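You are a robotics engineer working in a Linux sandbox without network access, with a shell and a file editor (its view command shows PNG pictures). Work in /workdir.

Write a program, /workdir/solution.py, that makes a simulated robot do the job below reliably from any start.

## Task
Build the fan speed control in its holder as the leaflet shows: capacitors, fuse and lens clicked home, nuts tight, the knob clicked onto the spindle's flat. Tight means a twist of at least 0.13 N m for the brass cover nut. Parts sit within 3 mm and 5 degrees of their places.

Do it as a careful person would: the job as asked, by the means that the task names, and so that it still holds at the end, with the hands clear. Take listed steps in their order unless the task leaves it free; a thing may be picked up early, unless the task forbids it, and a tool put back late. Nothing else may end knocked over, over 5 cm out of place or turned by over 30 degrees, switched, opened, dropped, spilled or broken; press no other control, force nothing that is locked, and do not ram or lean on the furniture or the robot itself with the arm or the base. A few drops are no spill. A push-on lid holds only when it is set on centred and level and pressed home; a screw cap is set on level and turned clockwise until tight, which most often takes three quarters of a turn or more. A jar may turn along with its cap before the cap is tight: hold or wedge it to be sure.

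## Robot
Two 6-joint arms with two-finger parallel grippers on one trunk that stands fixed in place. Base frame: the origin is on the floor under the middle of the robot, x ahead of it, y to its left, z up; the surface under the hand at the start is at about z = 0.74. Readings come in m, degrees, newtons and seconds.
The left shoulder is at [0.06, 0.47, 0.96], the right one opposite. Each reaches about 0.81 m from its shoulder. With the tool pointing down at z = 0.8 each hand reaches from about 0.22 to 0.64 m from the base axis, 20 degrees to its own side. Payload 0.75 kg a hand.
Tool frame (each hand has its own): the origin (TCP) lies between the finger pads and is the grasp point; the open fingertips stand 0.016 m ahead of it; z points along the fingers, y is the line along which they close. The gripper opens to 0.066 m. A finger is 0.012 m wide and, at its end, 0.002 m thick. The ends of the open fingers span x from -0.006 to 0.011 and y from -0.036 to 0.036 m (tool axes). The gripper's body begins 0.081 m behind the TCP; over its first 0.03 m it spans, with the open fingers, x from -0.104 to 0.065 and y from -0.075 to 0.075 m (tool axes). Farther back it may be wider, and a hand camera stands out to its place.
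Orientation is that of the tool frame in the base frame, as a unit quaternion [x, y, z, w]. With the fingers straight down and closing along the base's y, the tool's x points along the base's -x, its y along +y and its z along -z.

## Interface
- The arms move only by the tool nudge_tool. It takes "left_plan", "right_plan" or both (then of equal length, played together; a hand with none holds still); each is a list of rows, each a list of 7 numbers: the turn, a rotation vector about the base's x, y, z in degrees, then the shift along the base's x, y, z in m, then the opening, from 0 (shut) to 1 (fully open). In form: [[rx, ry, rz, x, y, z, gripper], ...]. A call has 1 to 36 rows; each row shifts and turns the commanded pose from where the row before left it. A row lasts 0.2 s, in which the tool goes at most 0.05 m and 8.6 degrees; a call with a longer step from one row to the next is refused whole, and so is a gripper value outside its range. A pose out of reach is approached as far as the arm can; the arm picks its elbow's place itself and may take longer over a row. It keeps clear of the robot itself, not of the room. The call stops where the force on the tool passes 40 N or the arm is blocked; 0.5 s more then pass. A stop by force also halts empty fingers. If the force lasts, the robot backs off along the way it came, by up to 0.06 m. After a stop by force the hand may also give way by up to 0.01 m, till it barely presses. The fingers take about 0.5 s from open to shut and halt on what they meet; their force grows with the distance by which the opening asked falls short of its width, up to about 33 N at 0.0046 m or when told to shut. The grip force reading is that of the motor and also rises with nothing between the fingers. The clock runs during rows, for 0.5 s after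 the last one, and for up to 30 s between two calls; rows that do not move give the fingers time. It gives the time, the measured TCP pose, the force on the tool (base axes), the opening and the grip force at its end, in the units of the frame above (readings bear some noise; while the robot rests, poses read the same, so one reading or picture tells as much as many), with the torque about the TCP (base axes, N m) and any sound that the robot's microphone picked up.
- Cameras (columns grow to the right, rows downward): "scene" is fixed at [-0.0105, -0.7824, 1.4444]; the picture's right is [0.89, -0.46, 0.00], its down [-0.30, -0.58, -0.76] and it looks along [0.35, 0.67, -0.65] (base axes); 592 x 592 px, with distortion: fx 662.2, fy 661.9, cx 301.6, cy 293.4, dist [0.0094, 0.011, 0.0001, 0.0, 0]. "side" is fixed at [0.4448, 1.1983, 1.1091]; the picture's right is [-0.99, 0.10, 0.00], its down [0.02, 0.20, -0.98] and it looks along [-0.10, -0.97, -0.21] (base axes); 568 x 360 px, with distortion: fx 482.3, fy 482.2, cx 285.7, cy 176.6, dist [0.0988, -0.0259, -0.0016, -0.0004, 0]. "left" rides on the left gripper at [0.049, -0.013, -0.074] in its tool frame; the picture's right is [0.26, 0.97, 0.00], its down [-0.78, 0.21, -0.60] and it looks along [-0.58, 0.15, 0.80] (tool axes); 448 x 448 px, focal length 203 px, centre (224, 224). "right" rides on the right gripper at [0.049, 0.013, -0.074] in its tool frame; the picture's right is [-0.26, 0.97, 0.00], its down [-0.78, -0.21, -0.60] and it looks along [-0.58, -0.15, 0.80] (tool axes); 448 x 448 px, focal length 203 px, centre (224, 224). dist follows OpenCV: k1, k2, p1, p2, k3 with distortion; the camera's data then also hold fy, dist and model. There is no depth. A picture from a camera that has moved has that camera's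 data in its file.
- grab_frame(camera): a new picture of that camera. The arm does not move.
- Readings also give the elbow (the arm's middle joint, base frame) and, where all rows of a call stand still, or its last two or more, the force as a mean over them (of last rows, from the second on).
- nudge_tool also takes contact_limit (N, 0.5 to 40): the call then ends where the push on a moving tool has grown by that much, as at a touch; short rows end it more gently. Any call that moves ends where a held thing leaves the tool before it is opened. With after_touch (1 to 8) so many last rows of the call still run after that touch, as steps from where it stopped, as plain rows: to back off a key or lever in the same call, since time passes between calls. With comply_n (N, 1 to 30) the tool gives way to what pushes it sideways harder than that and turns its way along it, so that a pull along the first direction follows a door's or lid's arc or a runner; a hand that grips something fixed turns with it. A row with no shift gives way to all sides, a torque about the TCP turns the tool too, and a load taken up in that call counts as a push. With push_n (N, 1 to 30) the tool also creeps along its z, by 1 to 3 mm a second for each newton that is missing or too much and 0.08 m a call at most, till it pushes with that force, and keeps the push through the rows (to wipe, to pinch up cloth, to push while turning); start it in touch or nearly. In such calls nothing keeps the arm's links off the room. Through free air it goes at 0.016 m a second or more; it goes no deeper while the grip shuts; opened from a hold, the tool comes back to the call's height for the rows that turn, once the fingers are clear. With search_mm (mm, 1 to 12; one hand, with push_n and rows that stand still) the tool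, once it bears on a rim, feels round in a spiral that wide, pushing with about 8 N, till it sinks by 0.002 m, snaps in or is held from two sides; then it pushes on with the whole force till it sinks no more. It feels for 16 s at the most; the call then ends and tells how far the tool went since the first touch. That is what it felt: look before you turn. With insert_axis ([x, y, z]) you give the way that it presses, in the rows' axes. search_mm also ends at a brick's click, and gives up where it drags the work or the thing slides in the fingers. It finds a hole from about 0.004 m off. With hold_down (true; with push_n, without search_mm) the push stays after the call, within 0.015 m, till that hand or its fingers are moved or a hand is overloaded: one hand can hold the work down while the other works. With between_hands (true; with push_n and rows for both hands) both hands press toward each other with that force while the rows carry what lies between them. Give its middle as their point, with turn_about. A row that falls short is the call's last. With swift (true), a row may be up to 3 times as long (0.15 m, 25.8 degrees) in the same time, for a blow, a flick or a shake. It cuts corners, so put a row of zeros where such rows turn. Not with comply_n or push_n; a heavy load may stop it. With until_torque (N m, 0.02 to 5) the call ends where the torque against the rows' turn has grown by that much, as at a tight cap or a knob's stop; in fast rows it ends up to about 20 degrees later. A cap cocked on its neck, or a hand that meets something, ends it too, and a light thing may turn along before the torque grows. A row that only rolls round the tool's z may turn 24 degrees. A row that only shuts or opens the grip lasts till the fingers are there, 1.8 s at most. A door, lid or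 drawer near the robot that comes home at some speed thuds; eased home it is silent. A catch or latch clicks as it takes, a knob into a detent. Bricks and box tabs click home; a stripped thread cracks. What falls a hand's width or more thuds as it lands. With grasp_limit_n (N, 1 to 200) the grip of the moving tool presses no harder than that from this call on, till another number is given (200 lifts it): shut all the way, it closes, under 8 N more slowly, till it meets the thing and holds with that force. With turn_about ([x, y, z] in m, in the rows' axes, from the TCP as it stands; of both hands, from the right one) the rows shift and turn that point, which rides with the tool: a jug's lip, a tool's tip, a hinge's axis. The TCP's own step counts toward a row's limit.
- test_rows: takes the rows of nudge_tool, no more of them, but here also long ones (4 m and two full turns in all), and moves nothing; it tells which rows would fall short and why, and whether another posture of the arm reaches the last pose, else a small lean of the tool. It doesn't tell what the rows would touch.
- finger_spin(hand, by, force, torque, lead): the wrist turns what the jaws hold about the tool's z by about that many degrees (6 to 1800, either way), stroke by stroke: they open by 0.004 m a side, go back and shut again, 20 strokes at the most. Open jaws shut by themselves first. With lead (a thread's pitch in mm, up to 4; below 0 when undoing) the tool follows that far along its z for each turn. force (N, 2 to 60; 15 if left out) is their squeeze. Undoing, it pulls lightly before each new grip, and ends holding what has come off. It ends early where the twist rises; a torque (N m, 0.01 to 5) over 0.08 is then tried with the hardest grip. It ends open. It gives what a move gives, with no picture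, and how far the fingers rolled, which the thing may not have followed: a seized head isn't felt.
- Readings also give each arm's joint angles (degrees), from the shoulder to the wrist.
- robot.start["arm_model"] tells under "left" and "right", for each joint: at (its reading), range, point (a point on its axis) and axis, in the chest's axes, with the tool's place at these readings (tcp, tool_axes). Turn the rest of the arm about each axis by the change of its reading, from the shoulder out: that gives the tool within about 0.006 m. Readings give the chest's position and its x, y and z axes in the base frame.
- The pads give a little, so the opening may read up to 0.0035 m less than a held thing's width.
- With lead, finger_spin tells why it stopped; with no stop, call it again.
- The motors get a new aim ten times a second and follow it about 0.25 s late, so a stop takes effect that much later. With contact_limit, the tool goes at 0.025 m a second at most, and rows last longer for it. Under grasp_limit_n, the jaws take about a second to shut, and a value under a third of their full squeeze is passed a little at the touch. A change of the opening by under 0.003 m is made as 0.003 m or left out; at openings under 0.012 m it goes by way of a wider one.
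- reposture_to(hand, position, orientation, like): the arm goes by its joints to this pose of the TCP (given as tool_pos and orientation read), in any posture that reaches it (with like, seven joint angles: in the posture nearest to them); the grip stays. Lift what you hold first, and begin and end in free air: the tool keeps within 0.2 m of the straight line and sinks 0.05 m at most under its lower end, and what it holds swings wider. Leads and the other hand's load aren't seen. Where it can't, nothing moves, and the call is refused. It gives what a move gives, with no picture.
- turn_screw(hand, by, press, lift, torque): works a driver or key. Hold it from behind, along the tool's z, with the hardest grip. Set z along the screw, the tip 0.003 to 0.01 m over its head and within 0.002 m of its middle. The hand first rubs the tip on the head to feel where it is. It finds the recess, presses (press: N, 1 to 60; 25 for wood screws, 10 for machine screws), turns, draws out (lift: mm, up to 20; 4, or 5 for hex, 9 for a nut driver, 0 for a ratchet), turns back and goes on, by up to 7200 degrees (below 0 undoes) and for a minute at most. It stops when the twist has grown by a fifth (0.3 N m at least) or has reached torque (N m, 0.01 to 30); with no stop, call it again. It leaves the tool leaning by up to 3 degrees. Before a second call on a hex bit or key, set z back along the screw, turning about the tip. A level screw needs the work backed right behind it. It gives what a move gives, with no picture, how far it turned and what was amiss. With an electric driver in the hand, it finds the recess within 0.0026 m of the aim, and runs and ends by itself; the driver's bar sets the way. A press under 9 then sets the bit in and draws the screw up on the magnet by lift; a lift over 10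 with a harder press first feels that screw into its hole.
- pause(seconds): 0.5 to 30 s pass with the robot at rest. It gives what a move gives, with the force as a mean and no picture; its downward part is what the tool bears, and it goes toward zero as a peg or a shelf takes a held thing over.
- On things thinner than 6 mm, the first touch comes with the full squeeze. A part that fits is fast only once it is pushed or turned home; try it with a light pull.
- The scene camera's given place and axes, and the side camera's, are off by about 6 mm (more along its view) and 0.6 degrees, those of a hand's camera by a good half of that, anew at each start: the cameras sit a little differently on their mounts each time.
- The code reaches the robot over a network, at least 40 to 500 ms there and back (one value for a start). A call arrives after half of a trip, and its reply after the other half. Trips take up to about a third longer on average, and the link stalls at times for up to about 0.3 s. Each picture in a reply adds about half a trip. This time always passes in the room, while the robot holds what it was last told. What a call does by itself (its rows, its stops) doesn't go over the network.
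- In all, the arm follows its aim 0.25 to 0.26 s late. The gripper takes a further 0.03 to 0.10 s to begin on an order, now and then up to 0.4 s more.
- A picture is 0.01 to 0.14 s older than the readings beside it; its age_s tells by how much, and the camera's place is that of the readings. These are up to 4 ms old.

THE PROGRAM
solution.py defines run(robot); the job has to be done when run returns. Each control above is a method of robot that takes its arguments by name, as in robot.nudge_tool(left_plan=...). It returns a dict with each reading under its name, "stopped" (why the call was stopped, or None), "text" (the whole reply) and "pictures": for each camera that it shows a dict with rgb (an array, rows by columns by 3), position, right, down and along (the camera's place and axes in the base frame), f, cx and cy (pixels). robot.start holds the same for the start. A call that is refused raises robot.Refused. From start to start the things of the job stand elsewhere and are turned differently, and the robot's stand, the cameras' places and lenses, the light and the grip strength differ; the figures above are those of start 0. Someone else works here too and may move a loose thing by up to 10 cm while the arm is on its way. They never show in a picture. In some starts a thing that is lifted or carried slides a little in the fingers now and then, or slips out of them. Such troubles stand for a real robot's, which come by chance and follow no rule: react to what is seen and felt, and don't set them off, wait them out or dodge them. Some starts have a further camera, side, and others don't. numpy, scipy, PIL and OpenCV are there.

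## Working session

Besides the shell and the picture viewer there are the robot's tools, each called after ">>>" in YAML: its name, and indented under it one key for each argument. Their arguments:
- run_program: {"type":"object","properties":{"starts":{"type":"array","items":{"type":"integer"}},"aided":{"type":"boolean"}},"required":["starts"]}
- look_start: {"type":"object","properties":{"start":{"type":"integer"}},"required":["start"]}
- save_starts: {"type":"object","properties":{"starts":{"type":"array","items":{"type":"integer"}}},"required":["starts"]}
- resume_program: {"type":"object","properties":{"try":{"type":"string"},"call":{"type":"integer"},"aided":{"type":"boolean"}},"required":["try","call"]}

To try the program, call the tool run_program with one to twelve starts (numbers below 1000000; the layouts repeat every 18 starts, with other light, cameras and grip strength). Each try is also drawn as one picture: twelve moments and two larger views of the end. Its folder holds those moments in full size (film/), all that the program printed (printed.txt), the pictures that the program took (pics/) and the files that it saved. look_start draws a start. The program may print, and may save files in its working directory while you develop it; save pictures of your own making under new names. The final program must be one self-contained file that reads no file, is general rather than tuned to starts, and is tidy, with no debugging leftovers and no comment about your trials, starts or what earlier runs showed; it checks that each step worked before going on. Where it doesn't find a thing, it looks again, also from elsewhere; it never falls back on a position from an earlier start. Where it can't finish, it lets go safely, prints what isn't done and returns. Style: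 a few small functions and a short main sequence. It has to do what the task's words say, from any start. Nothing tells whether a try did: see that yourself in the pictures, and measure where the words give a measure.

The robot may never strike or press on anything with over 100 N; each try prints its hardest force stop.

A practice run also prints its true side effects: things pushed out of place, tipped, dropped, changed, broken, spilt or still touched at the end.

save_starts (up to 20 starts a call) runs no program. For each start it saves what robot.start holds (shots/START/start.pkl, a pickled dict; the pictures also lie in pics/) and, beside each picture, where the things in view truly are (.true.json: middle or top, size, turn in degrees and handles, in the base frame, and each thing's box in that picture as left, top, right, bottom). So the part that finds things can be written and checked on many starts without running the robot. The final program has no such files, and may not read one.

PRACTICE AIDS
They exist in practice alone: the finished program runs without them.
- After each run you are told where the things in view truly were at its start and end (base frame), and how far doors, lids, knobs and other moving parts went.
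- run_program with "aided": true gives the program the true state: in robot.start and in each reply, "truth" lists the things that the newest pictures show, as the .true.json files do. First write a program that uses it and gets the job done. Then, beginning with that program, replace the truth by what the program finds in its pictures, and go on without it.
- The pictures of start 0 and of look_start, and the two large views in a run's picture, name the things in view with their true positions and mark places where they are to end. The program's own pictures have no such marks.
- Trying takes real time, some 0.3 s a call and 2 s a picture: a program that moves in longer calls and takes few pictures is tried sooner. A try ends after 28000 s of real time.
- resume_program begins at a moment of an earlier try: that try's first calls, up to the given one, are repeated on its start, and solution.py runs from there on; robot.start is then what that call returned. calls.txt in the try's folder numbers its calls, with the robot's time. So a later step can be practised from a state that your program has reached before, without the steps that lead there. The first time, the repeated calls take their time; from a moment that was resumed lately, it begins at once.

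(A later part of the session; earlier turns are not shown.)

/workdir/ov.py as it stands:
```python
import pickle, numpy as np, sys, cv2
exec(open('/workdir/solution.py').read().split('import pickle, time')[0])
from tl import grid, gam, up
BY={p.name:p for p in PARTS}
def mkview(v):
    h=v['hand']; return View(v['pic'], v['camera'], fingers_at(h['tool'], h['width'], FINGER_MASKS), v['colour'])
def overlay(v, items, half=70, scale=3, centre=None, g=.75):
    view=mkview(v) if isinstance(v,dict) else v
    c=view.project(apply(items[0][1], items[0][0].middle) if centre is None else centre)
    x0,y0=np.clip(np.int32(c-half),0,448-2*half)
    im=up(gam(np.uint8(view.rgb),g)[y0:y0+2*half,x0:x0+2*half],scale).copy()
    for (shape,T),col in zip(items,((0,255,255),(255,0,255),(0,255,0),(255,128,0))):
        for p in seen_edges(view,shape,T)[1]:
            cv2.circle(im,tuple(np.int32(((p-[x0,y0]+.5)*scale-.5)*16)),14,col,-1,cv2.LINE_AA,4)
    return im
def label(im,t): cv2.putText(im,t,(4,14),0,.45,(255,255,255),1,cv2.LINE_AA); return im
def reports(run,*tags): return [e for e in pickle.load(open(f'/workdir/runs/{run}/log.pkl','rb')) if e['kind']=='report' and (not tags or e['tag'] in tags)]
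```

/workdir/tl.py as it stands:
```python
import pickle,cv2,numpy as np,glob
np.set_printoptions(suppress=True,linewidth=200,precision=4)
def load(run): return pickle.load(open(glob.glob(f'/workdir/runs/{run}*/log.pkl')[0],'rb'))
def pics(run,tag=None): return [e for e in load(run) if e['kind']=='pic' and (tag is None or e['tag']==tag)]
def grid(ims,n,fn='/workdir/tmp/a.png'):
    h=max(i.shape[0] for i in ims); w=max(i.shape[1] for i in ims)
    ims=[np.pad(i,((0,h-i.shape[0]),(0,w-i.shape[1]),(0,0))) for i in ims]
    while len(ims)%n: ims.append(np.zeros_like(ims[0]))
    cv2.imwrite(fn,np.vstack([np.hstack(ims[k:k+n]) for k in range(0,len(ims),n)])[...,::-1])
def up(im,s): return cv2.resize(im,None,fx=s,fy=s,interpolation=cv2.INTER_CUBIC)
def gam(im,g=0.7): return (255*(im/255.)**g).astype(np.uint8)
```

```bash
cd /workdir && for s in 2 12; do echo "=== $s"; grep -v "^ *[0-9]* \(stroke\|find\)" runs/016_start$s/printed.txt | cut -c1-170 | tail -n +76 | grep -v "peck\|press\|lowered" | head -50; done
```

```text
=== 2
  567 load spring 2 [0.24 0.45 0.53] [-0.42 -0.06 -1.32 -0.29  1.36 -0.16]
  572 after spring None [([0.514, -0.009, 0.786], -7.0, 0), ([0.514, 0.03, 0.779], -90.0, 0)]
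  572 seen 0.73 [-2.69 -2.43  1.3  -0.11 -1.69  0.4 ]
  572 CK 207 done spring
  593 inspect cover 3 0.58 0.37
  593 carry cover left 53.6 h-3 t45 top h1 t45 top True
  602 approach cover 0.62 [-0.79  0.76 -0.79 -0.02  0.08  0.16]
  619 gripped 0.0 53.6
  623 SETBACK the fingers missed the cover
  623 CK 224 done cover
  642 inspect lens 3 0.78 0.7
  642 carry lens right 15.8 h-11 t46 low h61 t45 low True
  650 approach lens 0.78 [ 0.06 -0.12  0.05  0.    0.   -0.05]
  663 gripped 15.2 15.8
  666 load lens 1 [0.45 0.7  0.74] [-0.44 -0.11 -0.24 -0.07  0.    0.07]
  677 load lens 1 [0.61 0.73 0.76] [ 0.23 -0.08  0.13 -0.07  0.    0.07]
  677 assembly 0.63 [-0.96 -0.57 -0.01  0.04  0.02 -0.34]
  685 load lens 0 [0.75 0.75 0.76] [-0.  0.  0. -0.  0.  0.]
  685 assembly 0.64 [-0.92 -0.69 -0.26  0.03  0.04 -0.29]
  699 CK 251 hover lens
  726 truth [([0.525, 0.075, 0.779], -16.0, 3)]
  728 eased [ -3.72  -5.74 -23.9   -0.86   1.2   -0.09]
  728 load lens 0 [0.69 0.7  0.74] [-0. -0. -0. -0.  0.  0.]
  732 load lens 0 [0.76 0.76 0.79] [ 0. -0.  0. -0.  0.  0.]
  732 assembly 0.64 [-1.06 -0.84  0.    0.04  0.02 -0.16]
  740 load lens 0 [0.75 0.75 0.76] [ 0. -0.  0. -0.  0.  0.]
  740 assembly 0.65 [-0.98 -0.64 -0.21  0.03  0.02 -0.3 ]
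  754 CK 276 hover lens
  781 truth [([0.524, 0.076, 0.778], -16.0, 3)]
  784 eased [ -4.39  -3.7  -21.61  -2.03   0.68   0.07]
  784 load lens 0 [0.71 0.72 0.72] [-0. -0. -0. -0.  0.  0.]
  788 load lens 0 [0.78 0.77 0.8 ] [ 0. -0.  0. -0.  0.  0.]
  788 assembly 0.66 [-1.13 -0.66 -0.11  0.03  0.02 -0.21]
  796 load lens 0 [0.75 0.76 0.77] [-0. -0.  0. -0.  0.  0.]
  796 assembly 0.63 [-0.88 -0.65 -0.33  0.03  0.01 -0.31]
  810 CK 301 hover lens
  837 truth [([0.523, 0.076, 0.778], -15.0, 3)]
  839 eased [ -4.77  -3.92 -20.82  -0.84   1.35   0.28]
  839 load lens 0 [0.69 0.69 0.71] [-0. -0. -0. -0.  0.  0.]
  843 load lens 0 [0.77 0.77 0.79] [-0. -0.  0. -0.  0.  0.]
  843 assembly 0.66 [-1.15 -0.93 -0.36  0.01  0.02 -0.22]
  852 load lens 0 [0.75 0.76 0.77] [-0. -0.  0. -0.  0.  0.]
  852 assembly 0.64 [-0.78 -0.75 -0.24  0.03  0.03 -0.34]
  872 load lens 0 [0.75 0.75 0.77] [-0. -0.  0. -0.  0.  0.]
  877 after lens None [([0.528, 0.081, 0.767], -15.0, 0), ([0.514, 0.03, 0.779], -90.0, 0)]
  877 seen 0.2 [-1.61 -2.56 -2.57  0.61  1.13  0.21]
  877 CK 332 done lens
  894 inspect knob 3 0.65 0.59
  894 carry knob right 31.4 h140 t23 top h11 t23 top True
  900 approach knob 0.71 [-0.25 -0.02 -0.38  0.   -0.01  0.12]
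=== 12
  566 seen 0.5 [ 3.41 -2.56 32.58  0.81 -1.43  0.08]
  566 CK 226 done spring
  588 inspect cover 3 0.6 0.77
  588 carry cover left 53.6 h-6 t23 top h-0 t23 top False
  599 approach cover 0.76 [-0.12 -0.34 -0.83 -0.01 -0.01 -0.03]
  614 gripped 53.4 53.6
  616 load cover 1 [0.07 0.6  0.62] [ 3.74 -0.4   2.03  0.36  0.    0.98]
  621 load cover 0 [0.53 0.55 0.57] [ 0. -0. -0. -0. -0. -0.]
  632 put [-0.25 -0.78 -0.85  0.13 -0.16 -0.1 ]
  647 inspect cover 3 0.53 0.39
  647 carry cover right 53.6 h-0 t38 top h-0 t38 top True
  661 approach cover 0.77 [-1.43 -1.02 -1.03 -0.23 -0.07  0.08]
  677 gripped 50.1 53.6
   new key stopped in row 4 (right hand) the held thing left the tool; the commanded pose is now the measured one
  678 STOPPED stopped in row 4 (right hand): the held thing left the tool; the commanded pose is now the measured one
  678 SETBACK the right arm met with trouble: stopped in row 4 (right hand): the held thing left the tool; the commanded pose is now the measured one
real 1006.4795529842377 cpu 167.682270219
                                                                                                                                                                          
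```

```bash
cd /workdir && cat > tmp/v1.py <<'E'
from ov import *
ims=[]
for run,t0,t1 in (('016_start0',235,290),('016_start2',600,625),('016_start12',595,680)):
    for e in reports(run,'approach','load'):
        if t0<e['t']<t1 and e['part']=='cover':
            v=mkview(e['views'][0])
            im=overlay(v,[(BY['cover'].shape,e['T'])],half=224,scale=1)
            tr=[t for t in (e['views'][0]['truth'] or []) if 'cream' in t['name']]
            print(run,e['t'],e['tag'],[(t['centre'],t['yaw'],t['tilt']) for t in tr], e['T'][:3,3].round(3), np.degrees(np.arccos(e['T'][2,2])).round(1))
            ims.append(label(im,f"{run} {e['t']:.0f} {e['tag']}"))
grid(ims,3)
E
./py tmp/v1.py
```

```text
016_start0 240.5 approach [([0.468, 0.299, 0.763], 19.0, 0)] [0.48  0.296 0.741] 0.5
016_start0 260.2 load [([0.468, 0.301, 0.797], 20.0, 0)] [0.48  0.298 0.774] 0.5
016_start0 272.9 load [([0.446, -0.073, 0.836], -94.0, 40)] [ 0.442 -0.068  0.812] 1.9
016_start0 281.9 load [([0.429, -0.086, 0.825], -107.0, 39)] [ 0.419 -0.082  0.789] 1.0
016_start2 602.5 approach [([0.516, 0.289, 0.763], -93.0, 0)] [0.505 0.296 0.739] 0.3
016_start12 598.8 approach [([0.574, 0.199, 0.763], -96.0, 0)] [0.588 0.197 0.741] 0.7
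016_start12 616.5 load [([0.578, 0.198, 0.795], -96.0, 0)] [0.591 0.196 0.771] 0.9
016_start12 620.8 load [([0.431, 0.048, 0.791], -89.0, 0)] [0.442 0.047 0.765] 0.5
016_start12 661.3 approach [([0.43, 0.047, 0.763], -90.0, 0)] [0.44  0.045 0.739] 0.2
```

View /workdir/tmp/a.png

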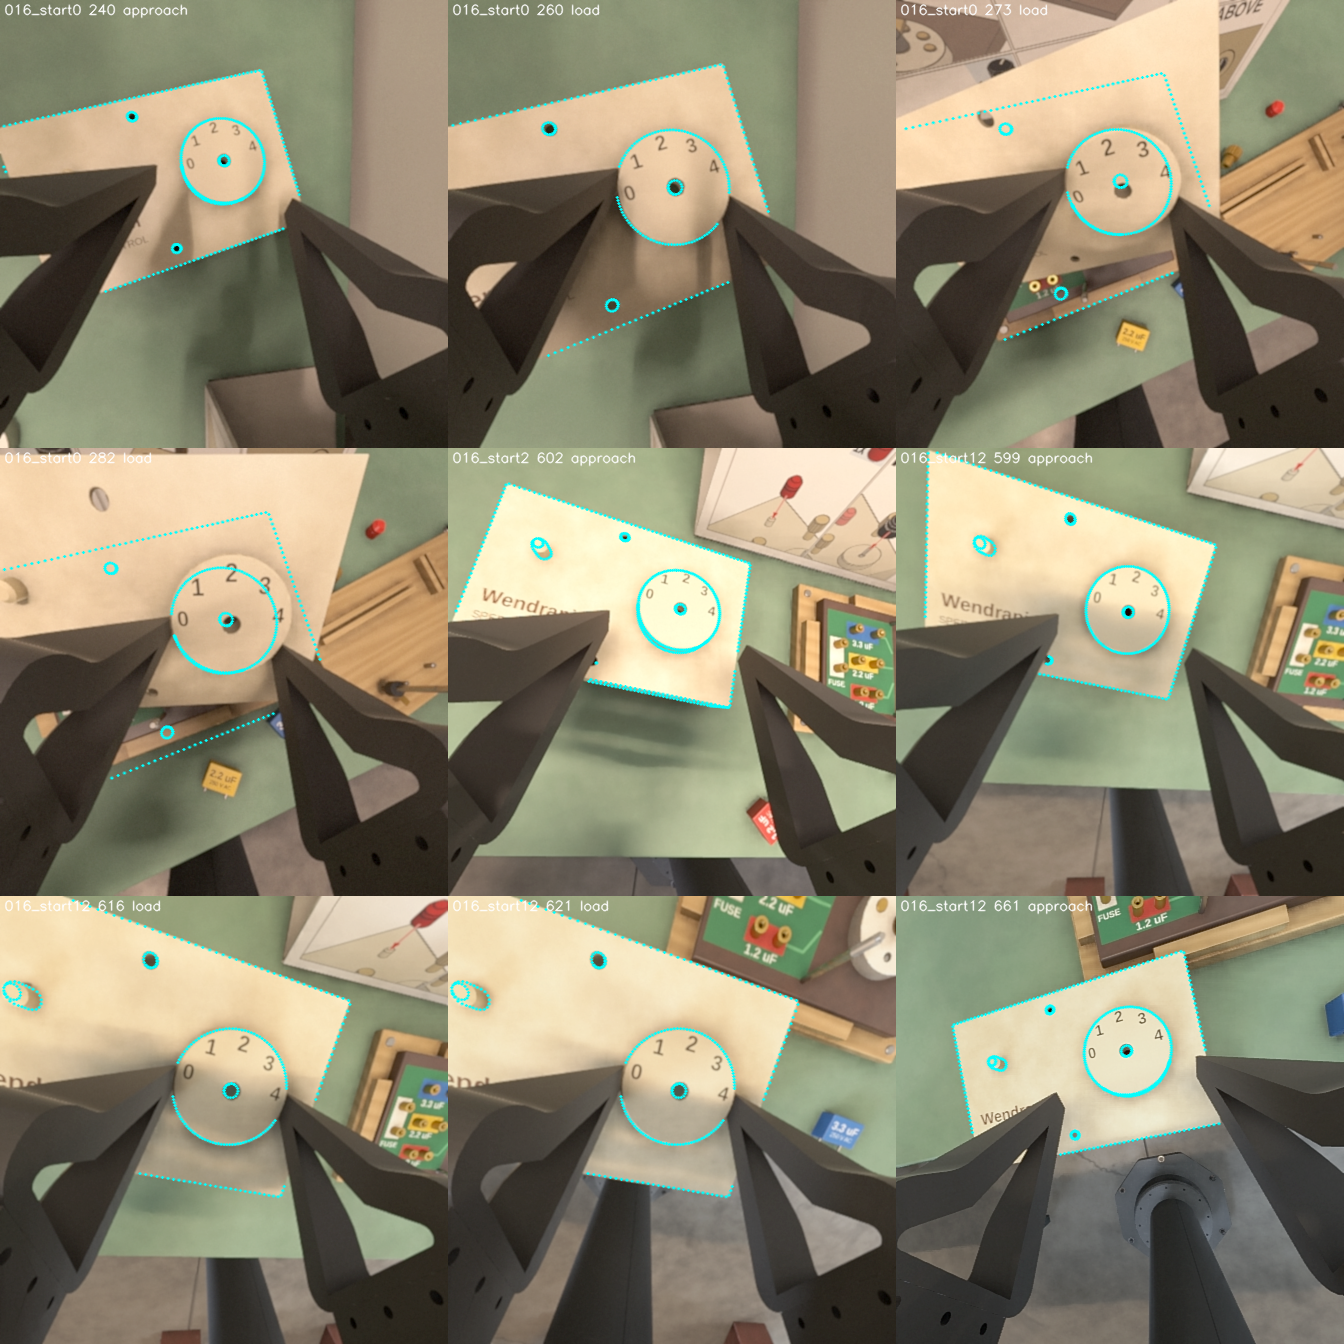

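```bash
cd /workdir && cat tmp/c2.py; awk '$1>=600 && $1<=625' runs/016_start2/printed.txt | cut -c1-150; awk '$1>=659 && $1<=680' runs/016_start12/printed.txt | cut -c1-150; awk '$1>=240 && $1<=283' runs/016_start0/printed.txt | cut -c1-150; ./py tmp/c2.py 016_start2 602 625; ./py tmp/c2.py 016_start12 661 680; python - <<'E'
import json,glob
t=json.load(open(glob.glob('/workdir/shots/0/pics/*scene*.true.json')[0]))
t=t['things'] if isinstance(t,dict) else t
for x in t:
    if 'cream' in x['name'] or 'knob' in x['name']: print(x)
E
```

```text
import pickle, numpy as np, sys
exec(open('solution.py').read().split('import pickle, time')[0])
np.set_printoptions(suppress=True, linewidth=220, precision=2, sign=' ', floatmode='fixed')
s,t0,t1=sys.argv[1],float(sys.argv[2]),float(sys.argv[3])
L=pickle.load(open(f'runs/{s}/log.pkl','rb'))
prev={}
for e in L:
    if e['kind']=='move':
        p=prev.get(e['h']); prev[e['h']]=e
        if p and t0<=e['t']<=t1:
            print('%5.1f'%e['t'],e['h'][0],'dq',e['q']-p['q'],'da',e['aim']-p['aim'],'a-q',e['aim']-e['q'],'dx',(e['T']-p['T'])[:3,3]*1e3)
    elif t0<=e['t']<=t1: print(e['tag'])
print(prev['left']['q'])
  602 approach cover 0.62 [-0.79  0.76 -0.79 -0.02  0.08  0.16]
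  607 stroke [ 2.57 -2.22 -2.14 -0.12  0.26 -0.  ]
  611 stroke [-0.82  0.74 -2.27  0.13  0.31  0.11]
  614 stroke [-1.76  1.19 -2.17  0.03  0.63 -0.02]
  618 stroke [-0.64  0.89 -2.25  0.37 -0.01 -0.5 ]
  619 gripped 0.0 53.6
  623 SETBACK the fingers missed the cover
  623 CK 224 done cover
  661 approach cover 0.77 [-1.43 -1.02 -1.03 -0.23 -0.07  0.08]
  666 stroke [ 3.82 -0.73 -2.37  0.52 -0.25 -0.61]
  669 stroke [-0.62 -1.33 -2.16  0.06  0.18 -0.02]
  672 stroke [ 0.11 -1.15 -2.16  0.05  0.13 -0.17]
  675 stroke [ 0.64 -0.47 -2.15 -0.03  0.17 -0.18]
  677 gripped 50.1 53.6
  678 STOPPED stopped in row 4 (right hand): the held thing left the tool; the commanded pose is now the measured one
  678 SETBACK the right arm met with trouble: stopped in row 4 (right hand): the held thing left the tool; the commanded pose is now the measured one
  240 approach cover 0.73 [-0.13  0.19 -0.17  0.05 -0.04  0.14]
  246 stroke [ 0.89  2.88 -2.8  -0.09 -0.07 -0.06]
  249 stroke [-0.86  0.78 -2.01 -0.1   0.29 -0.08]
  253 stroke [-0.39  1.48 -1.74 -0.19  0.15  0.25]
  256 stroke [ 1.09  2.3  -1.61  0.09  0.23 -0.07]
  258 gripped 53.2 53.6
  260 load cover 1 [0.09 0.67 0.74] [ 2.08  0.03  1.67  0.4   0.   -0.19]
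  273 load cover 2 [0.13 0.24 0.34] [-2.73 -0.17  6.65 -1.03 -3.32 -0.43]
  273 assembly 0.0 [0. 0. 0. 0. 0. 0.]
  278 stroke [ 8.66  7.97 -1.45 -0.22  0.53  1.59]
  282 stroke [ 7.63  7.51 -2.67  0.52  0.76  0.22]
  282 load cover 1 [0.1  0.21 0.21] [ 3.78 -0.05  2.73  0.15  0.   -0.42]
  282 SETBACK the cover does not show in the fingers
602.5 l dq [-33.12 -21.66  60.42 128.33 -60.13 -72.40] da [-33.52 -22.67  60.30 128.68 -60.60 -72.57] a-q [-0.43 -1.17 -0.51  0.05 -0.16  0.44] dx [-83.59 -95.78 -39.66]
approach
604.9 l dq [ 2.05  5.99 -4.73  3.61 -0.22 -3.01] da [ 2.46  6.79 -4.88  4.95  0.26 -3.83] a-q [-0.02 -0.37 -0.66  1.40  0.32 -0.39] dx [ 23.32   1.32 -23.20]
607.4 l dq [ 0.53  1.96 -1.23  3.79 -0.55 -2.09] da [ 0.65  1.96 -1.68  1.45 -1.10 -0.98] a-q [ 0.10 -0.37 -1.11 -0.95 -0.23  0.72] dx [ 5.82 -2.71 -8.75]
610.8 l dq [ 0.03  0.40 -0.91 -0.51 -0.33  0.58] da [ 0.05  0.60 -0.80 -0.37 -0.33  0.35] a-q [ 0.12 -0.17 -1.00 -0.80 -0.22  0.49] dx [ 3.39 -2.89  0.12]
614.1 l dq [-0.13  0.23 -0.18  0.20  0.43 -0.30] da [ 0.01  0.16  0.02 -0.14 -0.02  0.07] a-q [ 0.26 -0.25 -0.80 -1.14 -0.68  0.87] dx [ 0.89 -0.50 -0.18]
617.5 l dq [ 0.03 -0.24 -0.08 -1.91 -0.51  1.30] da [ 0.10  0.00  0.15 -0.20 -0.31  0.20] a-q [ 0.33 -0.00 -0.57  0.58 -0.48 -0.24] dx [-1.04  0.24  0.22]
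619.2 l dq [ 0.44  0.22 -0.21  1.36 -0.23 -0.88] da [ 0.00  0.00  0.00  0.00  0.00  0.00] a-q [-0.11 -0.23 -0.36 -0.78 -0.25  0.64] dx [ 2.75  1.09 -0.31]
620.9 l dq [-0.28 -0.00 -0.05  0.47 -0.10 -0.11] da [ 0.00  0.00  0.00  0.00  0.00  0.00] a-q [ 0.17 -0.22 -0.32 -1.25 -0.15  0.75] dx [-0.68 -3.06  0.38]
623.2 l dq [-2.77 -7.97  6.74 -6.02  1.62  3.98] da [-3.16 -9.50  6.88 -5.56  1.58  4.43] a-q [-0.22 -1.76 -0.17 -0.80 -0.20  1.20] dx [-31.51   3.31  31.21]
[-13.45 -26.39 123.44  -1.97  83.54  -0.43]
661.3 r dq [ 52.43  76.59 -56.18 -43.58 -28.84 -89.93] da [ 51.58  75.88 -55.64 -44.10 -30.35 -90.89] a-q [-0.02 -1.22 -0.10 -0.76 -0.86  0.57] dx [ 141.90  432.15 -194.36]
approach
663.4 r dq [-1.97  3.41 -2.01  0.20 -2.44 -0.10] da [-2.19  3.99 -2.55  0.23 -1.83  0.57] a-q [-0.24 -0.64 -0.64 -0.73 -0.24  1.23] dx [ 16.95  -2.08 -23.86]
665.8 r dq [-0.49  1.44 -0.97 -1.09 -0.61 -0.39] da [-0.64  1.55 -1.26 -1.20 -0.70 -1.06] a-q [-0.39 -0.54 -0.93 -0.84 -0.33  0.57] dx [ 7.00 -0.20 -7.64]
669.0 r dq [-0.27  0.54 -0.83 -0.38  0.03  0.61] da [-0.33  0.44 -0.31 -0.32 -0.33  0.75] a-q [-0.45 -0.64 -0.40 -0.77 -0.69  0.71] dx [ 4.35  0.64 -0.31]
672.2 r dq [ 0.03 -0.16  0.31 -0.02 -0.18  0.00] da [-0.04 -0.04  0.34  0.01 -0.23  0.15] a-q [-0.52 -0.51 -0.37 -0.74 -0.74  0.86] dx [-0.71 -0.21  0.01]
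675.4 r dq [ 0.01 -0.22  0.47 -0.18 -0.24  0.30] da [-0.06  0.07  0.14  0.01 -0.13  0.16] a-q [-0.60 -0.22 -0.70 -0.55 -0.63  0.73] dx [-0.54 -0.70 -0.01]
676.8 r dq [ 0.12  0.09 -0.17  0.06 -0.03 -0.36] da [ 0.00  0.00  0.00  0.00  0.00  0.00] a-q [-0.71 -0.32 -0.52 -0.61 -0.60  1.09] dx [-0.80  1.43 -0.09]
678.4 r dq [-0.09 -1.82 -0.11  1.92  2.37 -3.03] da [ 0.00  0.00  0.00  0.00  0.00  0.00] a-q [-0.62  1.50 -0.41 -2.52 -2.97  4.12] dx [-1.16 -3.54 15.99]
[-17.19 -32.88 127.95   1.39  83.16   0.66]
{'name': 'cream cover', 'centre': [0.468, 0.299, 0.763], 'size': [0.17, 0.11, 0.047], 'yaw': 19.0, 'tilt': 0, 'foot_top_z': [0.74, 0.787], 'box': [231, 140, 317, 206]}
{'name': 'black pointer knob', 'centre': [0.339, -0.477, 0.756], 'size': [0.032, 0.032, 0.018], 'yaw': -93.0, 'tilt': 33, 'foot_top_z': [0.738, 0.774], 'box': [432, 481, 462, 510]}
```

```bash
cd /workdir && ls runs/016_start2 runs/016_start2/film | head -40; cat > tmp/v2.py <<'E'
from ov import *
for run in ('016_start2','016_start12','016_start6'):
    last=None
    for e in reports(run):
        for v in e.get('views',[])+([e] if 'pic' in e else []):
            tr=[(t['centre'],t['yaw'],t['tilt']) for t in (v['truth'] or []) if 'cream' in t['name']]
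            if tr and tr!=last: print(run,round(e['t']),e['tag'],tr); last=tr
E
./py tmp/v2.py; grep -n "cover" runs/016_start6/printed.txt | cut -c1-150; grep -n -i "cover" runs/016_start2/calls.txt | head; sed -n 215,226p runs/016_start2/calls.txt | cut -c1-250
```

```text
runs/016_start2:
calls.txt
ck108.pkl
ck120.pkl
ck147.pkl
ck159.pkl
ck187.pkl
ck207.pkl
ck224.pkl
ck251.pkl
ck276.pkl
ck301.pkl
ck332.pkl
ck360.pkl
ck374.pkl
ck80.pkl
film
film.png
log.pkl
pics
printed.txt
solution.py

runs/016_start2/film:
00_0s.png
01_31s.png
02_83s.png
03_107s.png
04_145s.png
05_240s.png
06_308s.png
07_433s.png
08_540s.png
09_674s.png
10_936s.png
11_987s.png
016_start2 10 mount [([0.516, 0.289, 0.763], -93.0, 0)]
016_start2 642 inspect [([0.55, 0.299, 0.763], -87.0, 0)]
016_start12 9 mount [([0.574, 0.199, 0.763], -96.0, 0)]
016_start12 616 load [([0.578, 0.198, 0.795], -96.0, 0)]
016_start12 621 load [([0.431, 0.048, 0.791], -89.0, 0)]
016_start12 647 inspect [([0.43, 0.047, 0.763], -90.0, 0)]
016_start6 10 mount [([0.476, 0.178, 0.763], -90.0, 0)]
016_start6 508 load [([0.478, 0.178, 0.798], -92.0, 0)]
016_start6 514 load [([0.464, -0.071, 0.833], -90.0, 1)]
016_start6 522 load [([0.464, -0.069, 0.809], -91.0, 1)]
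016_start6 557 load [([0.463, -0.07, 0.783], -91.0, 0)]
016_start6 562 after [([0.464, -0.069, 0.783], -90.0, 0)]
016_start6 641 load [([0.465, -0.069, 0.783], -90.0, 0)]
016_start6 685 nut [([0.464, -0.07, 0.783], -90.0, 0)]
016_start6 722 nut [([0.464, -0.069, 0.783], -90.0, 0)]
016_start6 760 nut [([0.464, -0.07, 0.783], -90.0, 0)]
016_start6 853 nut [([0.464, -0.07, 0.783], -91.0, 0)]
016_start6 872 nut [([0.464, -0.07, 0.783], -90.0, 0)]
016_start6 984 nut [([0.464, -0.07, 0.783], -91.0, 0)]
016_start6 1003 nut [([0.464, -0.07, 0.783], -90.0, 0)]
016_start6 1022 nut [([0.464, -0.07, 0.783], -91.0, 0)]
016_start6 1203 load [([0.465, -0.069, 0.783], -90.0, 0)]
016_start6 1265 nut [([0.464, -0.07, 0.783], -91.0, 0)]
016_start6 1284 nut [([0.465, -0.07, 0.783], -90.0, 0)]
016_start6 1554 nut [([0.464, -0.07, 0.783], -90.0, 0)]
016_start6 1573 nut [([0.465, -0.07, 0.783], -90.0, 0)]
016_start6 1592 nut [([0.464, -0.07, 0.783], -91.0, 0)]
016_start6 1793 load [([0.465, -0.069, 0.783], -91.0, 0)]
016_start6 1797 after [([0.465, -0.069, 0.783], -90.0, 0)]
016_start6 1878 load [([0.465, -0.07, 0.783], -91.0, 0)]
4:  155 find cover [(0.81, 0.56)]
111:  484 inspect cover 3 0.79 0.67
112:  484 carry cover left 53.6 h-19 t53 top h-19 t53 top True
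113:  490 approach cover 0.77 [ 0.38 -0.35  0.34  0.05 -0.07  0.06]
119:  508 load cover 1 [0.16 0.6  0.69] [ 2.82 -0.51  2.45 -1.02 -0.    1.78]
120:  514 load cover 0 [0.6  0.62 0.7 ] [ 0. -0.  0. -0.  0. -0.]
124:  522 load cover 0 [0.61 0.63 0.71] [ 0. -0.  0. -0.  0. -0.]
130:  535 CK 221 hover cover
140:  557 load cover 2 [0.51 0.66 0.74] [-0.33 -0.32  0.2  -0.84 -0.59  0.41]
141:  562 after cover None [([0.464, -0.069, 0.783], -90.0, 0), ([0.464, -0.07, 0.779], -90.0, 0)]
143:  562 CK 234 done cover
215 602.5 s nudge_tool
216 602.7 s grab_frame
217 604.9 s nudge_tool
218 607.4 s nudge_tool
219 610.8 s nudge_tool
220 614.1 s nudge_tool
221 617.5 s nudge_tool
222 619.2 s nudge_tool
223 620.9 s nudge_tool
224 623.2 s nudge_tool
225 630.6 s nudge_tool
226 634.0 s nudge_tool
```

```bash
cd /workdir && for s in 1 9; do echo "=== $s"; grep -v "^ *[0-9]* \(stroke\|find\|calib\|CK\)" runs/016_start$s/printed.txt | grep -v "press \(6\|15\|23\|27\)\|eased\|assembly" | cut -c1-140 | head -130; done
```

```text
=== 1
start 1 /workdir/runs/016_start1
real 527.0436737537384
  209 inspect blue capacitor 3 0.73 0.76
  209 carry blue capacitor right 33.6 h-104 t22 top h90 t23 top False
  221 approach blue capacitor 0.77 [ 0.21 -0.33 -0.1   0.    0.    0.1 ]
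  230 gripped 32.9 33.6
  232 load blue capacitor 1 [0.61 0.77 0.8 ] [ 0.39 -0.26  0.22  0.02  0.    0.01]
  244 load blue capacitor 0 [0.71 0.74 0.77] [ 0. -0.  0.  0. -0. -0.]
  255 put [ 0.26 -0.2  -0.31 -0.01 -0.03 -0.3 ]
  280 inspect blue capacitor 3 0.72 0.88
  280 carry blue capacitor left 33.6 h-90 t53 low h0 t38 top True
  292 approach blue capacitor 0.81 [-0.44  0.79 -0.25 -0.02  0.    0.15]
  308 gripped 32.8 33.6
  310 load blue capacitor 1 [0.8  0.81 0.85] [-0.11 -0.09 -0.05 -0.06 -0.    0.02]
  320 load blue capacitor 0 [0.78 0.79 0.79] [-0. -0. -0. -0.  0. -0.]
  327 load blue capacitor 0 [0.71 0.72 0.77] [-0. -0.  0. -0.  0. -0.]
  346 peck [ 1.09 -2.29  6.62 -0.58 -1.15 -0.41] [-1.4  2.   4.6]
  350 press 11 [ 1.19 -2.34  6.27 -0.36 -1.22 -0.28] [-5.9  4.7 13.4]
  354 press 19 [ 1.1  -2.43  6.13 -0.36 -1.44 -0.61] [ 2.1 -4.1 20.2]
  360 press 31 [-6.82 -1.69 -3.66 -0.08 -0.15  0.08] [ 1.9 -4.9 30.1]
  360 truth [([0.587, 0.07, 0.78], 90.0, 31)]
  362 load blue capacitor 2 [0.22 0.38 0.76] [-1.15  0.    3.27 -0.13 13.58  0.09]
  366 load blue capacitor 1 [0.34 0.68 0.66] [-0.87 -0.   -0.45 -0.   -0.   -0.  ]
  374 load blue capacitor 0 [0.47 0.53 0.6 ] [-0. -0.  0.  0. -0. -0.]
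  392 peck [-1.2   2.77  1.81  0.06  0.57  0.11] [-10.2   8.6   1.4]
  396 press 11 [-3.89  4.31 -7.42  0.65  1.54  0.3 ] [-9.2  8.3  6.5]
  400 press 19 [-3.34  4.11 -7.7   0.56  1.13  0.13] [-3.3  2.4 15.1]
  406 press 31 [-3.64  4.42 -8.28  0.63  1.1   0.09] [-4.3  4.1 23.3]
  406 truth [([0.596, 0.076, 0.778], 90.0, 16)]
  408 load blue capacitor 0 [0.55 0.34 0.69] [-0. -0. -0.  0. -0. -0.]
  412 load blue capacitor 0 [0.67 0.67 0.65] [ 0. -0.  0. -0. -0.  0.]
  419 load blue capacitor 0 [0.65 0.68 0.63] [-0. -0. -0.  0.  0. -0.]
  437 peck [-1.28  1.72 -4.96  0.77  0.11  0.37] [ 5.9 -5.4  0.8]
  441 press 11 [-2.99  3.4  -7.75  1.12  0.27  0.17] [ 7.6 -6.8  8. ]
  445 press 19 [-2.9   3.25 -7.85  1.25  0.44  0.6 ] [-2.8  2.6 15. ]
  451 press 31 [-3.24  3.3  -8.75  1.17  0.47  0.43] [-7.9  7.  24.1]
  451 truth [([0.594, 0.075, 0.778], 91.0, 16)]
  453 load blue capacitor 0 [0.68 0.69 0.72] [-0. -0. -0.  0.  0. -0.]
  456 load blue capacitor 2 [0.58 0.59 0.78] [ 3.68  0.   -4.93 -0.09  0.38 -0.  ]
  464 load blue capacitor 0 [0.72 0.74 0.64] [ 0.  0.  0. -0. -0.  0.]
  484 load blue capacitor 0 [0.76 0.77 0.77] [ 0.  0.  0.  0. -0. -0.]
  488 after blue capacitor None [([0.65, 0.069, 0.753], 90.0, 115), ([0.565, 0.029, 0.779], -90.0, 0)]
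  488 seen 0.63 [-0.84  0.78 -2.53  0.36  0.19 -0.39]
  501 inspect yellow capacitor 3 0.79 0.9
  501 carry yellow capacitor left 20.9 h56 t30 top h-0 t60 low False
  515 approach yellow capacitor 0.79 [ 0.03 -0.15 -0.08 -0.   -0.    0.05]
  531 gripped 24.9 20.9
  534 SETBACK the fingers missed the yellow capacitor
  550 inspect red capacitor 3 0.72 0.78
  550 carry red capacitor right 25.7 h169 t7 top h-15 t8 top False
  564 approach red capacitor 0.8 [-0.7  -0.25 -0.06 -0.   -0.    0.39]
  573 gripped 24.8 25.7
  575 load red capacitor 1 [0.7  0.78 0.79] [ 0.25 -0.18  0.12 -0.01  0.    0.  ]
  586 load red capacitor 0 [0.65 0.68 0.68] [ 0.  0.  0. -0.  0.  0.]
  596 put [-1.1  -1.28 -0.15  0.28  0.36 -0.71]
  613 inspect red capacitor 3 0.76 0.74
  613 carry red capacitor left 25.7 h-15 t38 low h0 t52 top True
  626 approach red capacitor 0.85 [ 0.12 -0.19 -0.07 -0.   -0.01 -0.25]
  635 gripped 24.8 25.7
  638 load red capacitor 1 [0.56 0.74 0.8 ] [-0.36 -0.02 -0.19 -0.07 -0.    0.06]
  649 load red capacitor 0 [0.67 0.64 0.78] [ 0. -0. -0. -0.  0. -0.]
  656 load red capacitor 0 [0.72 0.75 0.73] [-0. -0. -0.  0.  0. -0.]
  674 peck [ 0.18 -1.68  6.84 -0.13 -0.64  0.38] [-4.6  5.7  6. ]
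  678 press 11 [ 0.56 -1.76  5.45  0.22 -0.64  0.07] [-5.1  3.5 15.5]
  682 press 19 [ 0.55 -1.42  4.94  0.29 -0.87 -0.06] [-2.7  1.3 20.8]
  684 SOUND ['heard: snap']
  684 truth [([0.536, 0.072, 0.773], 90.0, 0)]
  686 load red capacitor 0 [0.66 0.54 0.73] [ 0. -0.  0.  0. -0. -0.]
  690 after red capacitor True [([0.536, 0.071, 0.773], 90.0, 0), ([0.566, 0.029, 0.779], -90.0, 0)]
  690 seen 0.76 [-0.1  -0.15  0.85  0.24 -0.7   0.46]
  709 inspect fuse 3 0.73 0.74
  709 carry fuse right 33.7 h-60 t30 top h90 t30 top False
  720 approach fuse 0.81 [ 0.26  0.51 -0.01  0.    0.   -0.15]
  735 gripped 32.8 33.7
  737 load fuse 1 [0.41 0.78 0.8 ] [ 1.06 -0.18  0.54 -0.01 -0.   -0.06]
  751 load fuse 0 [0.73 0.76 0.77] [-0.  0. -0. -0.  0.  0.]
  762 put [ 0.24  0.57  0.02  0.46 -0.14 -0.09]
  790 inspect fuse 3 0.74 0.78
  790 carry fuse left 25.6 h-90 t52 low h-90 t38 top True
  802 approach fuse 0.72 [ 0.09  0.24  0.01 -0.02 -0.    0.32]
  815 gripped 24.8 25.6
  817 load fuse 0 [0.5  0.5  0.61] [ 0.  0.  0. -0. -0.  0.]
  829 load fuse 0 [0.61 0.69 0.74] [ 0.  0.  0.  0.  0. -0.]
  837 load fuse 1 [0.6  0.72 0.76] [ 0.32  0.    0.17 -0.11 -0.    0.22]
  849 peck [ 1.02 -1.43  6.57  0.15 -0.55 -0.06] [-0.9  0.8  4.3]
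  853 press 11 [ 0.51 -1.42  4.84 -0.11 -0.19 -0.07] [-5.   3.4 13.4]
  857 press 19 [ 0.76 -1.41  4.59 -0.22 -0.26  0.14] [-1.3  0.7 19.1]
  862 press 31 [ 0.82 -1.34  3.28 -0.21 -0.17  0.38] [ 8.8 -4.4 28.6]
  862 truth [([0.565, 0.1, 0.779], 91.0, 3)]
  865 SOUND ['heard: snap']
  865 load fuse 1 [0.56 0.75 0.77] [ 0.36  0.    0.19 -0.07 -0.    0.14]
  868 load fuse 0 [0.73 0.72 0.76] [-0. -0. -0.  0. -0. -0.]
  876 load fuse 0 [0.74 0.74 0.78] [ 0.  0.  0. -0. -0.  0.]
  894 peck [ 0.22  0.05  3.93 -0.55 -0.04 -0.27] [2.5 0.2 1.4]
  898 press 11 [ 0.33  0.8  -0.5  -0.4   0.1  -0.14] [ 2.9 -1.2  7.5]
  902 press 19 [ 0.38  0.78 -2.64 -0.48  0.24 -0.11] [-0.5  0.3 14.3]
  908 press 31 [ 0.54  1.03 -2.89 -0.68  0.43  0.3 ] [ 4.7 -1.5 24.5]
  908 truth [([0.564, 0.101, 0.774], 91.0, 0)]
  910 load fuse 0 [0.73 0.73 0.77] [ 0.  0.  0. -0. -0.  0.]
  913 load fuse 0 [0.72 0.73 0.8 ] [ 0.  0.  0. -0. -0.  0.]
  921 load fuse 0 [0.7  0.7  0.79] [ 0.  0.  0. -0. -0.  0.]
  939 peck [ 0.19 -0.94  5.76 -1.24 -0.52  0.12] [-3.4  2.2  3.2]
  943 press 11 [ 0.47 -0.7   4.45 -1.16 -0.43  0.22] [ 6.3 -1.5 10.8]
  947 press 19 [ 0.5  -0.65  4.07 -1.28 -0.07  0.27] [-1.6  2.2 18.9]
  953 press 31 [ 0.81 -1.1   3.51 -1.39 -0.1   0.41] [ 5.1 -0.1 29.2]
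  953 truth [([0.564, 0.104, 0.781], 91.0, 0)]
  955 load fuse 0 [0.7  0.74 0.79] [ 0.  0.  0.  0. -0. -0.]
  958 load fuse 0 [0.7  0.73 0.79] [ 0.  0.  0.  0. -0. -0.]
  966 load fuse 0 [0.71 0.73 0.8 ] [ 0.  0.  0.  0. -0. -0.]
  986 load fuse 0 [0.71 0.75 0.82] [ 0.  0.  0. -0. -0.  0.]
  990 after fuse None [([0.563, 0.102, 0.783], 91.0, 2), ([0.565, 0.031, 0.783], -89.0, 2)]
  990 seen 0.69 [-0.23 -0.89  7.45 -1.19 -2.21 -0.1 ]
real 1316.158854484558 cpu 192.278063809
                                                                                                                                            
=== 9
start 9 /workdir/runs/016_start9
real 472.35793232917786
  216 inspect blue capacitor 3 0.77 0.86
  216 carry blue capacitor right 23.7 h-141 t18 top h-0 t53 low False
  229 approach blue capacitor 0.81 [ 0.72 -0.46 -0.12  0.   -0.01 -0.09]
  245 gripped 27.6 23.7
  250 SETBACK the fingers missed the blue capacitor
  272 inspect yellow capacitor 3 0.76 1.03
  272 carry yellow capacitor left 20.9 h19 t30 top h-90 t60 low False
  287 approach yellow capacitor 0.81 [ 0.08  0.03  0.06 -0.   -0.   -0.14]
  303 gripped 19.9 20.9
  305 load yellow capacitor 1 [0.32 0.78 0.83] [-1.54 -0.13 -0.72  0.08  0.   -0.05]
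  315 load yellow capacitor 1 [0.41 0.78 0.82] [ 1.3  -0.01  0.64 -0.1   0.   -0.46]
  327 put [0.09 0.42 0.13 0.25 0.05 0.08]
  344 inspect yellow capacitor 3 0.71 0.7
  344 carry yellow capacitor left 11.4 h-2 t45 low h-90 t45 top True
  359 approach yellow capacitor 0.76 [ 0.43 -0.37 -0.1   0.02 -0.01  1.73]
  368 gripped 10.9 11.4
  371 load yellow capacitor 1 [0.42 0.62 0.74] [-0.71 -0.32 -0.37 -0.11 -0.   -0.31]
  381 load yellow capacitor 0 [0.55 0.64 0.69] [ 0.  0.  0.  0. -0.  0.]
  389 load yellow capacitor 0 [0.59 0.67 0.71] [ 0.  0.  0.  0. -0.  0.]
  404 peck [-0.02 -1.76  6.26  0.07 -0.05 -0.46] [-7.6  3.8  7.9]
  409 press 11 [ 0.12 -1.64  5.98 -0.23  0.22 -0.17] [-5.4  3.2 16.5]
  413 press 19 [ 0.32 -1.34  5.91 -0.59  0.33  0.14] [-1.2  2.7 23.6]
  415 SOUND ['heard: snap']
  415 truth [([0.564, 0.122, 0.774], 90.0, 0)]
  417 load yellow capacitor 1 [0.52 0.72 0.73] [ 0.27  0.14  0.14  0.27 -0.    0.22]
  422 after yellow capacitor True [([0.563, 0.122, 0.775], 90.0, 2), ([0.565, 0.08, 0.779], -90.0, 0)]
  422 seen 0.7 [-2.3   0.42  1.16 -0.54  2.58  0.23]
  444 inspect red capacitor 3 0.73 0.82
  444 carry red capacitor right 25.7 h81 t22 top h90 t23 top False
  456 approach red capacitor 0.75 [-0.49  0.57 -0.11  0.    0.   -0.38]
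  466 gripped 25.0 25.7
  468 load red capacitor 1 [0.77 0.79 0.83] [ 0.11 -0.07  0.06  0.07 -0.   -0.09]
  472 load red capacitor 0 [0.73 0.75 0.82] [ 0.  0.  0.  0. -0. -0.]
  484 put [-0.06 -0.68 -0.32  0.22  0.02  0.11]
  499 inspect red capacitor 3 0.65 0.88
  499 carry red capacitor left 25.7 h-90 t38 low h0 t52 top True
  512 approach red capacitor 0.82 [ 0.52 -2.57  0.32 -0.01 -0.   -0.15]
  522 gripped 24.8 25.7
  524 load red capacitor 1 [0.45 0.74 0.81] [-0.46  0.01 -0.22  0.03 -0.   -0.17]
  535 load red capacitor 0 [0.66 0.6  0.76] [-0. -0. -0.  0.  0. -0.]
  542 load red capacitor 2 [0.49 0.62 0.76] [ 0.22 -0.01 -1.6  -0.23 -3.67 -0.3 ]
  561 peck [ 1.22 -2.33  6.31 -0.72 -0.1  -0.39] [-0.9  0.3  4.7]
  565 press 11 [ 1.33 -2.52  6.03 -0.25 -0.26 -0.84] [-2.   1.  14.7]
  569 press 19 [ 1.32 -2.65  6.07 -0.28 -0.36 -0.99] [-0.1 -0.8 20.2]
  575 press 31 [ 1.33 -2.8   5.84 -0.35 -0.35 -1.03] [ 0.1 -0.5 31.9]
  575 truth [([0.537, 0.119, 0.779], 89.0, 6)]
  578 load red capacitor 0 [0.66 0.65 0.73] [-0.  0. -0.  0.  0. -0.]
  582 load red capacitor 0 [0.63 0.66 0.77] [-0. -0. -0.  0.  0. -0.]
  590 load red capacitor 0 [0.64 0.64 0.69] [-0.  0. -0.  0.  0.  0.]
  602 peck [-0.53 -1.77  5.97 -0.23 -0.02 -0.17] [-4.9  2.5  5.1]
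  606 press 11 [-0.34 -1.91  5.59 -0.3  -0.3  -0.19] [-2.5 -0.1 13. ]
  610 press 19 [-0.41 -1.89  5.   -0.38 -0.17 -0.1 ] [-4.5  3.1 22.6]
  616 press 31 [-0.59 -1.28  4.57 -0.16 -0.18 -0.18] [-5.6  4.5 31.3]
  616 truth [([0.536, 0.121, 0.777], 90.0, 4)]
  618 load red capacitor 0 [0.66 0.69 0.72] [ 0.  0.  0. -0. -0.  0.]
  622 load red capacitor 0 [0.68 0.7  0.78] [ 0. -0.  0. -0. -0. -0.]
  630 load red capacitor 0 [0.72 0.76 0.77] [ 0.  0.  0. -0. -0.  0.]
  639 peck [ 0.4  -0.28  5.36 -0.09 -0.23 -0.02] [-6.1  4.9  6.7]
  643 press 11 [ 0.3  -1.21  2.9  -0.09 -0.16 -0.15] [-2.3  0.7 11.7]
  645 SOUND ['heard: snap']
  645 truth [([0.536, 0.122, 0.773], 90.0, 3)]
  648 load red capacitor 0 [0.59 0.66 0.68] [ 0.  0.  0. -0. -0.  0.]
  652 after red capacitor True [([0.536, 0.122, 0.773], 90.0, 1), ([0.565, 0.08, 0.779], -90.0, 0)]
  652 seen 0.76 [-0.83  0.14  1.95  0.46 -1.88  0.28]
  678 inspect fuse 3 0.74 0.67
  678 carry fuse right 20.9 h4 t23 low h75 t23 low False
  687 approach fuse 0.78 [-0.24 -0.25 -0.1  -0.01 -0.01  0.3 ]
  704 gripped 19.9 20.9
  706 load fuse 1 [0.47 0.64 0.75] [-1.3  -0.23 -0.6   0.39 -0.   -0.48]
  712 load fuse 0 [0.6  0.63 0.7 ] [-0. -0.  0.  0.  0. -0.]
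  724 put [ 0.59  0.9   0.36  0.4  -0.14 -0.12]
  745 inspect fuse 3 0.73 0.77
  745 carry fuse left 25.6 h-15 t38 low h-90 t52 top True
  758 approach fuse 0.73 [ 2.37 -1.33  0.33 -0.   -0.01  0.12]
  768 gripped 25.2 25.6
  770 load fuse 2 [0.26 0.43 0.65] [-5.84  0.03  2.59  1.02  2.14 -1.41]
  781 load fuse 2 [0.48 0.48 0.66] [ 3.2  -0.   -4.62  0.55  2.72 -0.92]
  789 load fuse 2 [0.47 0.49 0.71] [ 0.87  0.   -2.45 -0.06 -1.56  0.01]
  808 peck [ 1.57 -1.49  8.7  -0.65  0.39 -0.43] [-10.6   3.3  16.7]
  812 press 11 [ 1.22 -3.55  7.52 -0.81  0.31 -0.29] [-2.9  0.4 19.7]
  816 press 19 [ 1.28 -5.38  6.44 -0.89  0.36 -0.3 ] [-5.1 -0.9 26.9]
  822 press 31 [ 1.03 -6.61  3.84 -0.82  0.31  0.1 ] [-0.3 -2.5 33.8]
  822 truth [([0.566, 0.145, 0.776], 89.0, 27)]
  825 load fuse 2 [0.25 0.42 0.73] [ -2.99   0.    -4.06  -0.66 -23.04   1.02]
  830 load fuse 0 [0.55 0.59 0.62] [ 0. -0.  0. -0. -0. -0.]
   new key stops so far 1, the hardest at 40 N
   new key stopped in row 7 (left hand) the force on the tool passed its limit at 40 N (the readings are from after the stop); the commanded
  836 STOPPED stopped in row 7 (left hand): the force on the tool passed its limit at 40 N (the readings are from after the stop); the comma
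  836 SETBACK the left arm met with trouble: stopped in row 7 (left hand): the force on the tool passed its limit at 40 N (the readings are 
real 1109.98544216156 cpu 172.163391322
                                                                                                                                            
```

```bash
cd /workdir && grep -l search_mm tmp/*.py; awk '$1>=320 && $1<=348' runs/016_start1/printed.txt | cut -c1-150;  ./py tmp/c2.py 016_start1 328 350 | cut -c1-200; awk '$1>=535 && $1<=562' runs/016_start9/printed.txt | cut -c1-150;  ./py tmp/c2.py 016_start9 543 562| cut -c1-200
```

```text
tmp/e11.py
  320 load blue capacitor 0 [0.78 0.79 0.79] [-0. -0. -0. -0.  0. -0.]
  320 assembly 0.7 [ 0.2   0.03 -0.2   0.01  0.01  0.17]
  324 stroke [ 1.56 -0.03 -2.55  0.2   0.    0.07]
  327 stroke [ 1.1  -2.28  1.35 -0.15  0.47 -0.1 ]
  327 load blue capacitor 0 [0.71 0.72 0.77] [-0. -0.  0. -0.  0. -0.]
  327 assembly 0.66 [ 0.16 -0.08 -0.15  0.01  0.03  0.25]
  331 stroke [-0.48  2.26  0.18  0.41  0.78  0.41]
  335 stroke [ 0.63 -0.53  0.26 -0.04  0.3  -0.01]
  338 stroke [ 1.82 -1.49  1.67 -0.36  0.19  0.18]
  341 stroke [-1.18  0.02 -1.43  0.24  1.01  0.06]
  341 CK 131 hover blue capacitor
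  346 peck [ 1.09 -2.29  6.62 -0.58 -1.15 -0.41] [-1.4  2.   4.6]
  348 press 6 [ 1.04 -2.29  6.47 -0.35 -1.25 -0.37] [-4.2  5.4  8.8]
331.4 l dq [-0.09  0.36 -0.84 -0.27 -0.33  0.31] da [ 0.00 -0.08 -0.00  0.10 -0.81 -0.09] a-q [-0.10 -0.50 -0.73  0.06 -0.17  0.26] dx [ 1.37 -4.30  1.14]
334.6 l dq [ 0.06 -0.11 -0.01 -0.38  0.81  0.31] da [ 0.00 -0.06  0.00  0.06  0.61 -0.08] a-q [-0.15 -0.45 -0.72  0.51 -0.37 -0.14] dx [-0.93  2.52  0.03]
337.8 l dq [-0.03 -0.09  0.43  0.15 -0.08  0.06] da [ 0.00  0.01 -0.00  0.14 -0.15 -0.11] a-q [-0.12 -0.34 -1.15  0.49 -0.45 -0.31] dx [-1.15  0.89 -1.38]
341.0 l dq [ 0.04 -0.06 -0.11  0.72 -0.57 -0.86] da [ 0.00 -0.02 -0.00  0.36 -0.38 -0.48] a-q [-0.16 -0.30 -1.04  0.13 -0.25  0.07] dx [ 2.70 -1.31  2.92]
345.6 l dq [-0.07  0.36  0.04  0.20 -0.77 -0.30] da [ 0.00  0.72  0.21 -0.20 -0.20 -0.07] a-q [-0.09  0.06 -0.86 -0.27  0.31  0.30] dx [-0.15 -2.06 -3.35]
347.6 l dq [-0.09  0.12 -0.16  0.24  0.24 -0.12] da [ 0.00  0.58  0.37 -0.21  0.13 -0.00] a-q [-0.01  0.52 -0.33 -0.72  0.20  0.42] dx [-0.09 -0.10 -0.17]
349.5 l dq [ 0.00  0.09 -0.16 -0.06  0.10  0.00] da [ 0.00  0.72  0.47 -0.27  0.15 -0.00] a-q [-0.01  1.15  0.30 -0.94  0.25  0.42] dx [ 0.16 -0.06 -0.19]
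[-22.22  47.01  67.52 -43.30  54.38 -90.74]
  535 load red capacitor 0 [0.66 0.6  0.76] [-0. -0. -0.  0.  0. -0.]
  535 assembly 0.69 [ 0.1   0.09 -0.4  -0.01  0.07  0.2 ]
  539 stroke [-0.86  0.37 -4.19  0.26  0.19 -0.64]
  542 stroke [-0.84  0.62 -0.88 -0.09  0.23  0.05]
  542 load red capacitor 2 [0.49 0.62 0.76] [ 0.22 -0.01 -1.6  -0.23 -3.67 -0.3 ]
  542 assembly 0.68 [ 0.47 -0.1  -0.1  -0.05  0.09  0.07]
  546 stroke [ 2.49  0.34  1.17  0.08 -2.09  0.37]
  550 stroke [-0.39  0.95 -1.79  0.26 -0.78  0.5 ]
  553 stroke [ 0.96 -0.23  1.17  0.11 -0.87  0.18]
  556 stroke [ 0.92  0.23  0.6   0.14 -0.49  0.53]
  556 CK 209 hover red capacitor
  561 peck [ 1.22 -2.33  6.31 -0.72 -0.1  -0.39] [-0.9  0.3  4.7]
546.3 l dq [-0.35  0.44  0.95  3.67  0.66 -3.57] da [-0.74  0.40  0.62  3.04  0.71 -3.01] a-q [-0.10 -0.65 -0.75 -0.14 -0.22  0.45] dx [-2.01  0.24 -3.19]
549.6 l dq [ 0.01  0.13  0.02  2.14  0.56 -1.84] da [-0.00  0.28  0.15  2.37  0.65 -2.23] a-q [-0.11 -0.49 -0.62  0.09 -0.13  0.07] dx [ 2.55 -0.53  2.63]
552.9 l dq [-0.12  0.30  0.08 -0.05  0.33 -0.33] da [-0.00  0.13  0.21  0.63  0.10 -0.74] a-q [ 0.01 -0.67 -0.50  0.76 -0.36 -0.34] dx [-1.32  1.06 -2.94]
556.2 l dq [-0.02 -0.05  0.28  1.06 -0.00 -0.82] da [-0.00  0.02  0.04  0.61  0.15 -0.51] a-q [ 0.03 -0.60 -0.74  0.31 -0.21 -0.03] dx [-0.05 -0.36  0.48]
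560.9 l dq [-0.03  0.68 -0.58  1.05  0.22 -1.46] da [-0.00  0.86 -0.07  0.51  0.03 -0.85] a-q [ 0.06 -0.42 -0.23 -0.23 -0.39  0.58] dx [ 1.99 -2.02 -1.74]
[-12.38  61.51  64.90 -83.17  73.27 -54.32]
```

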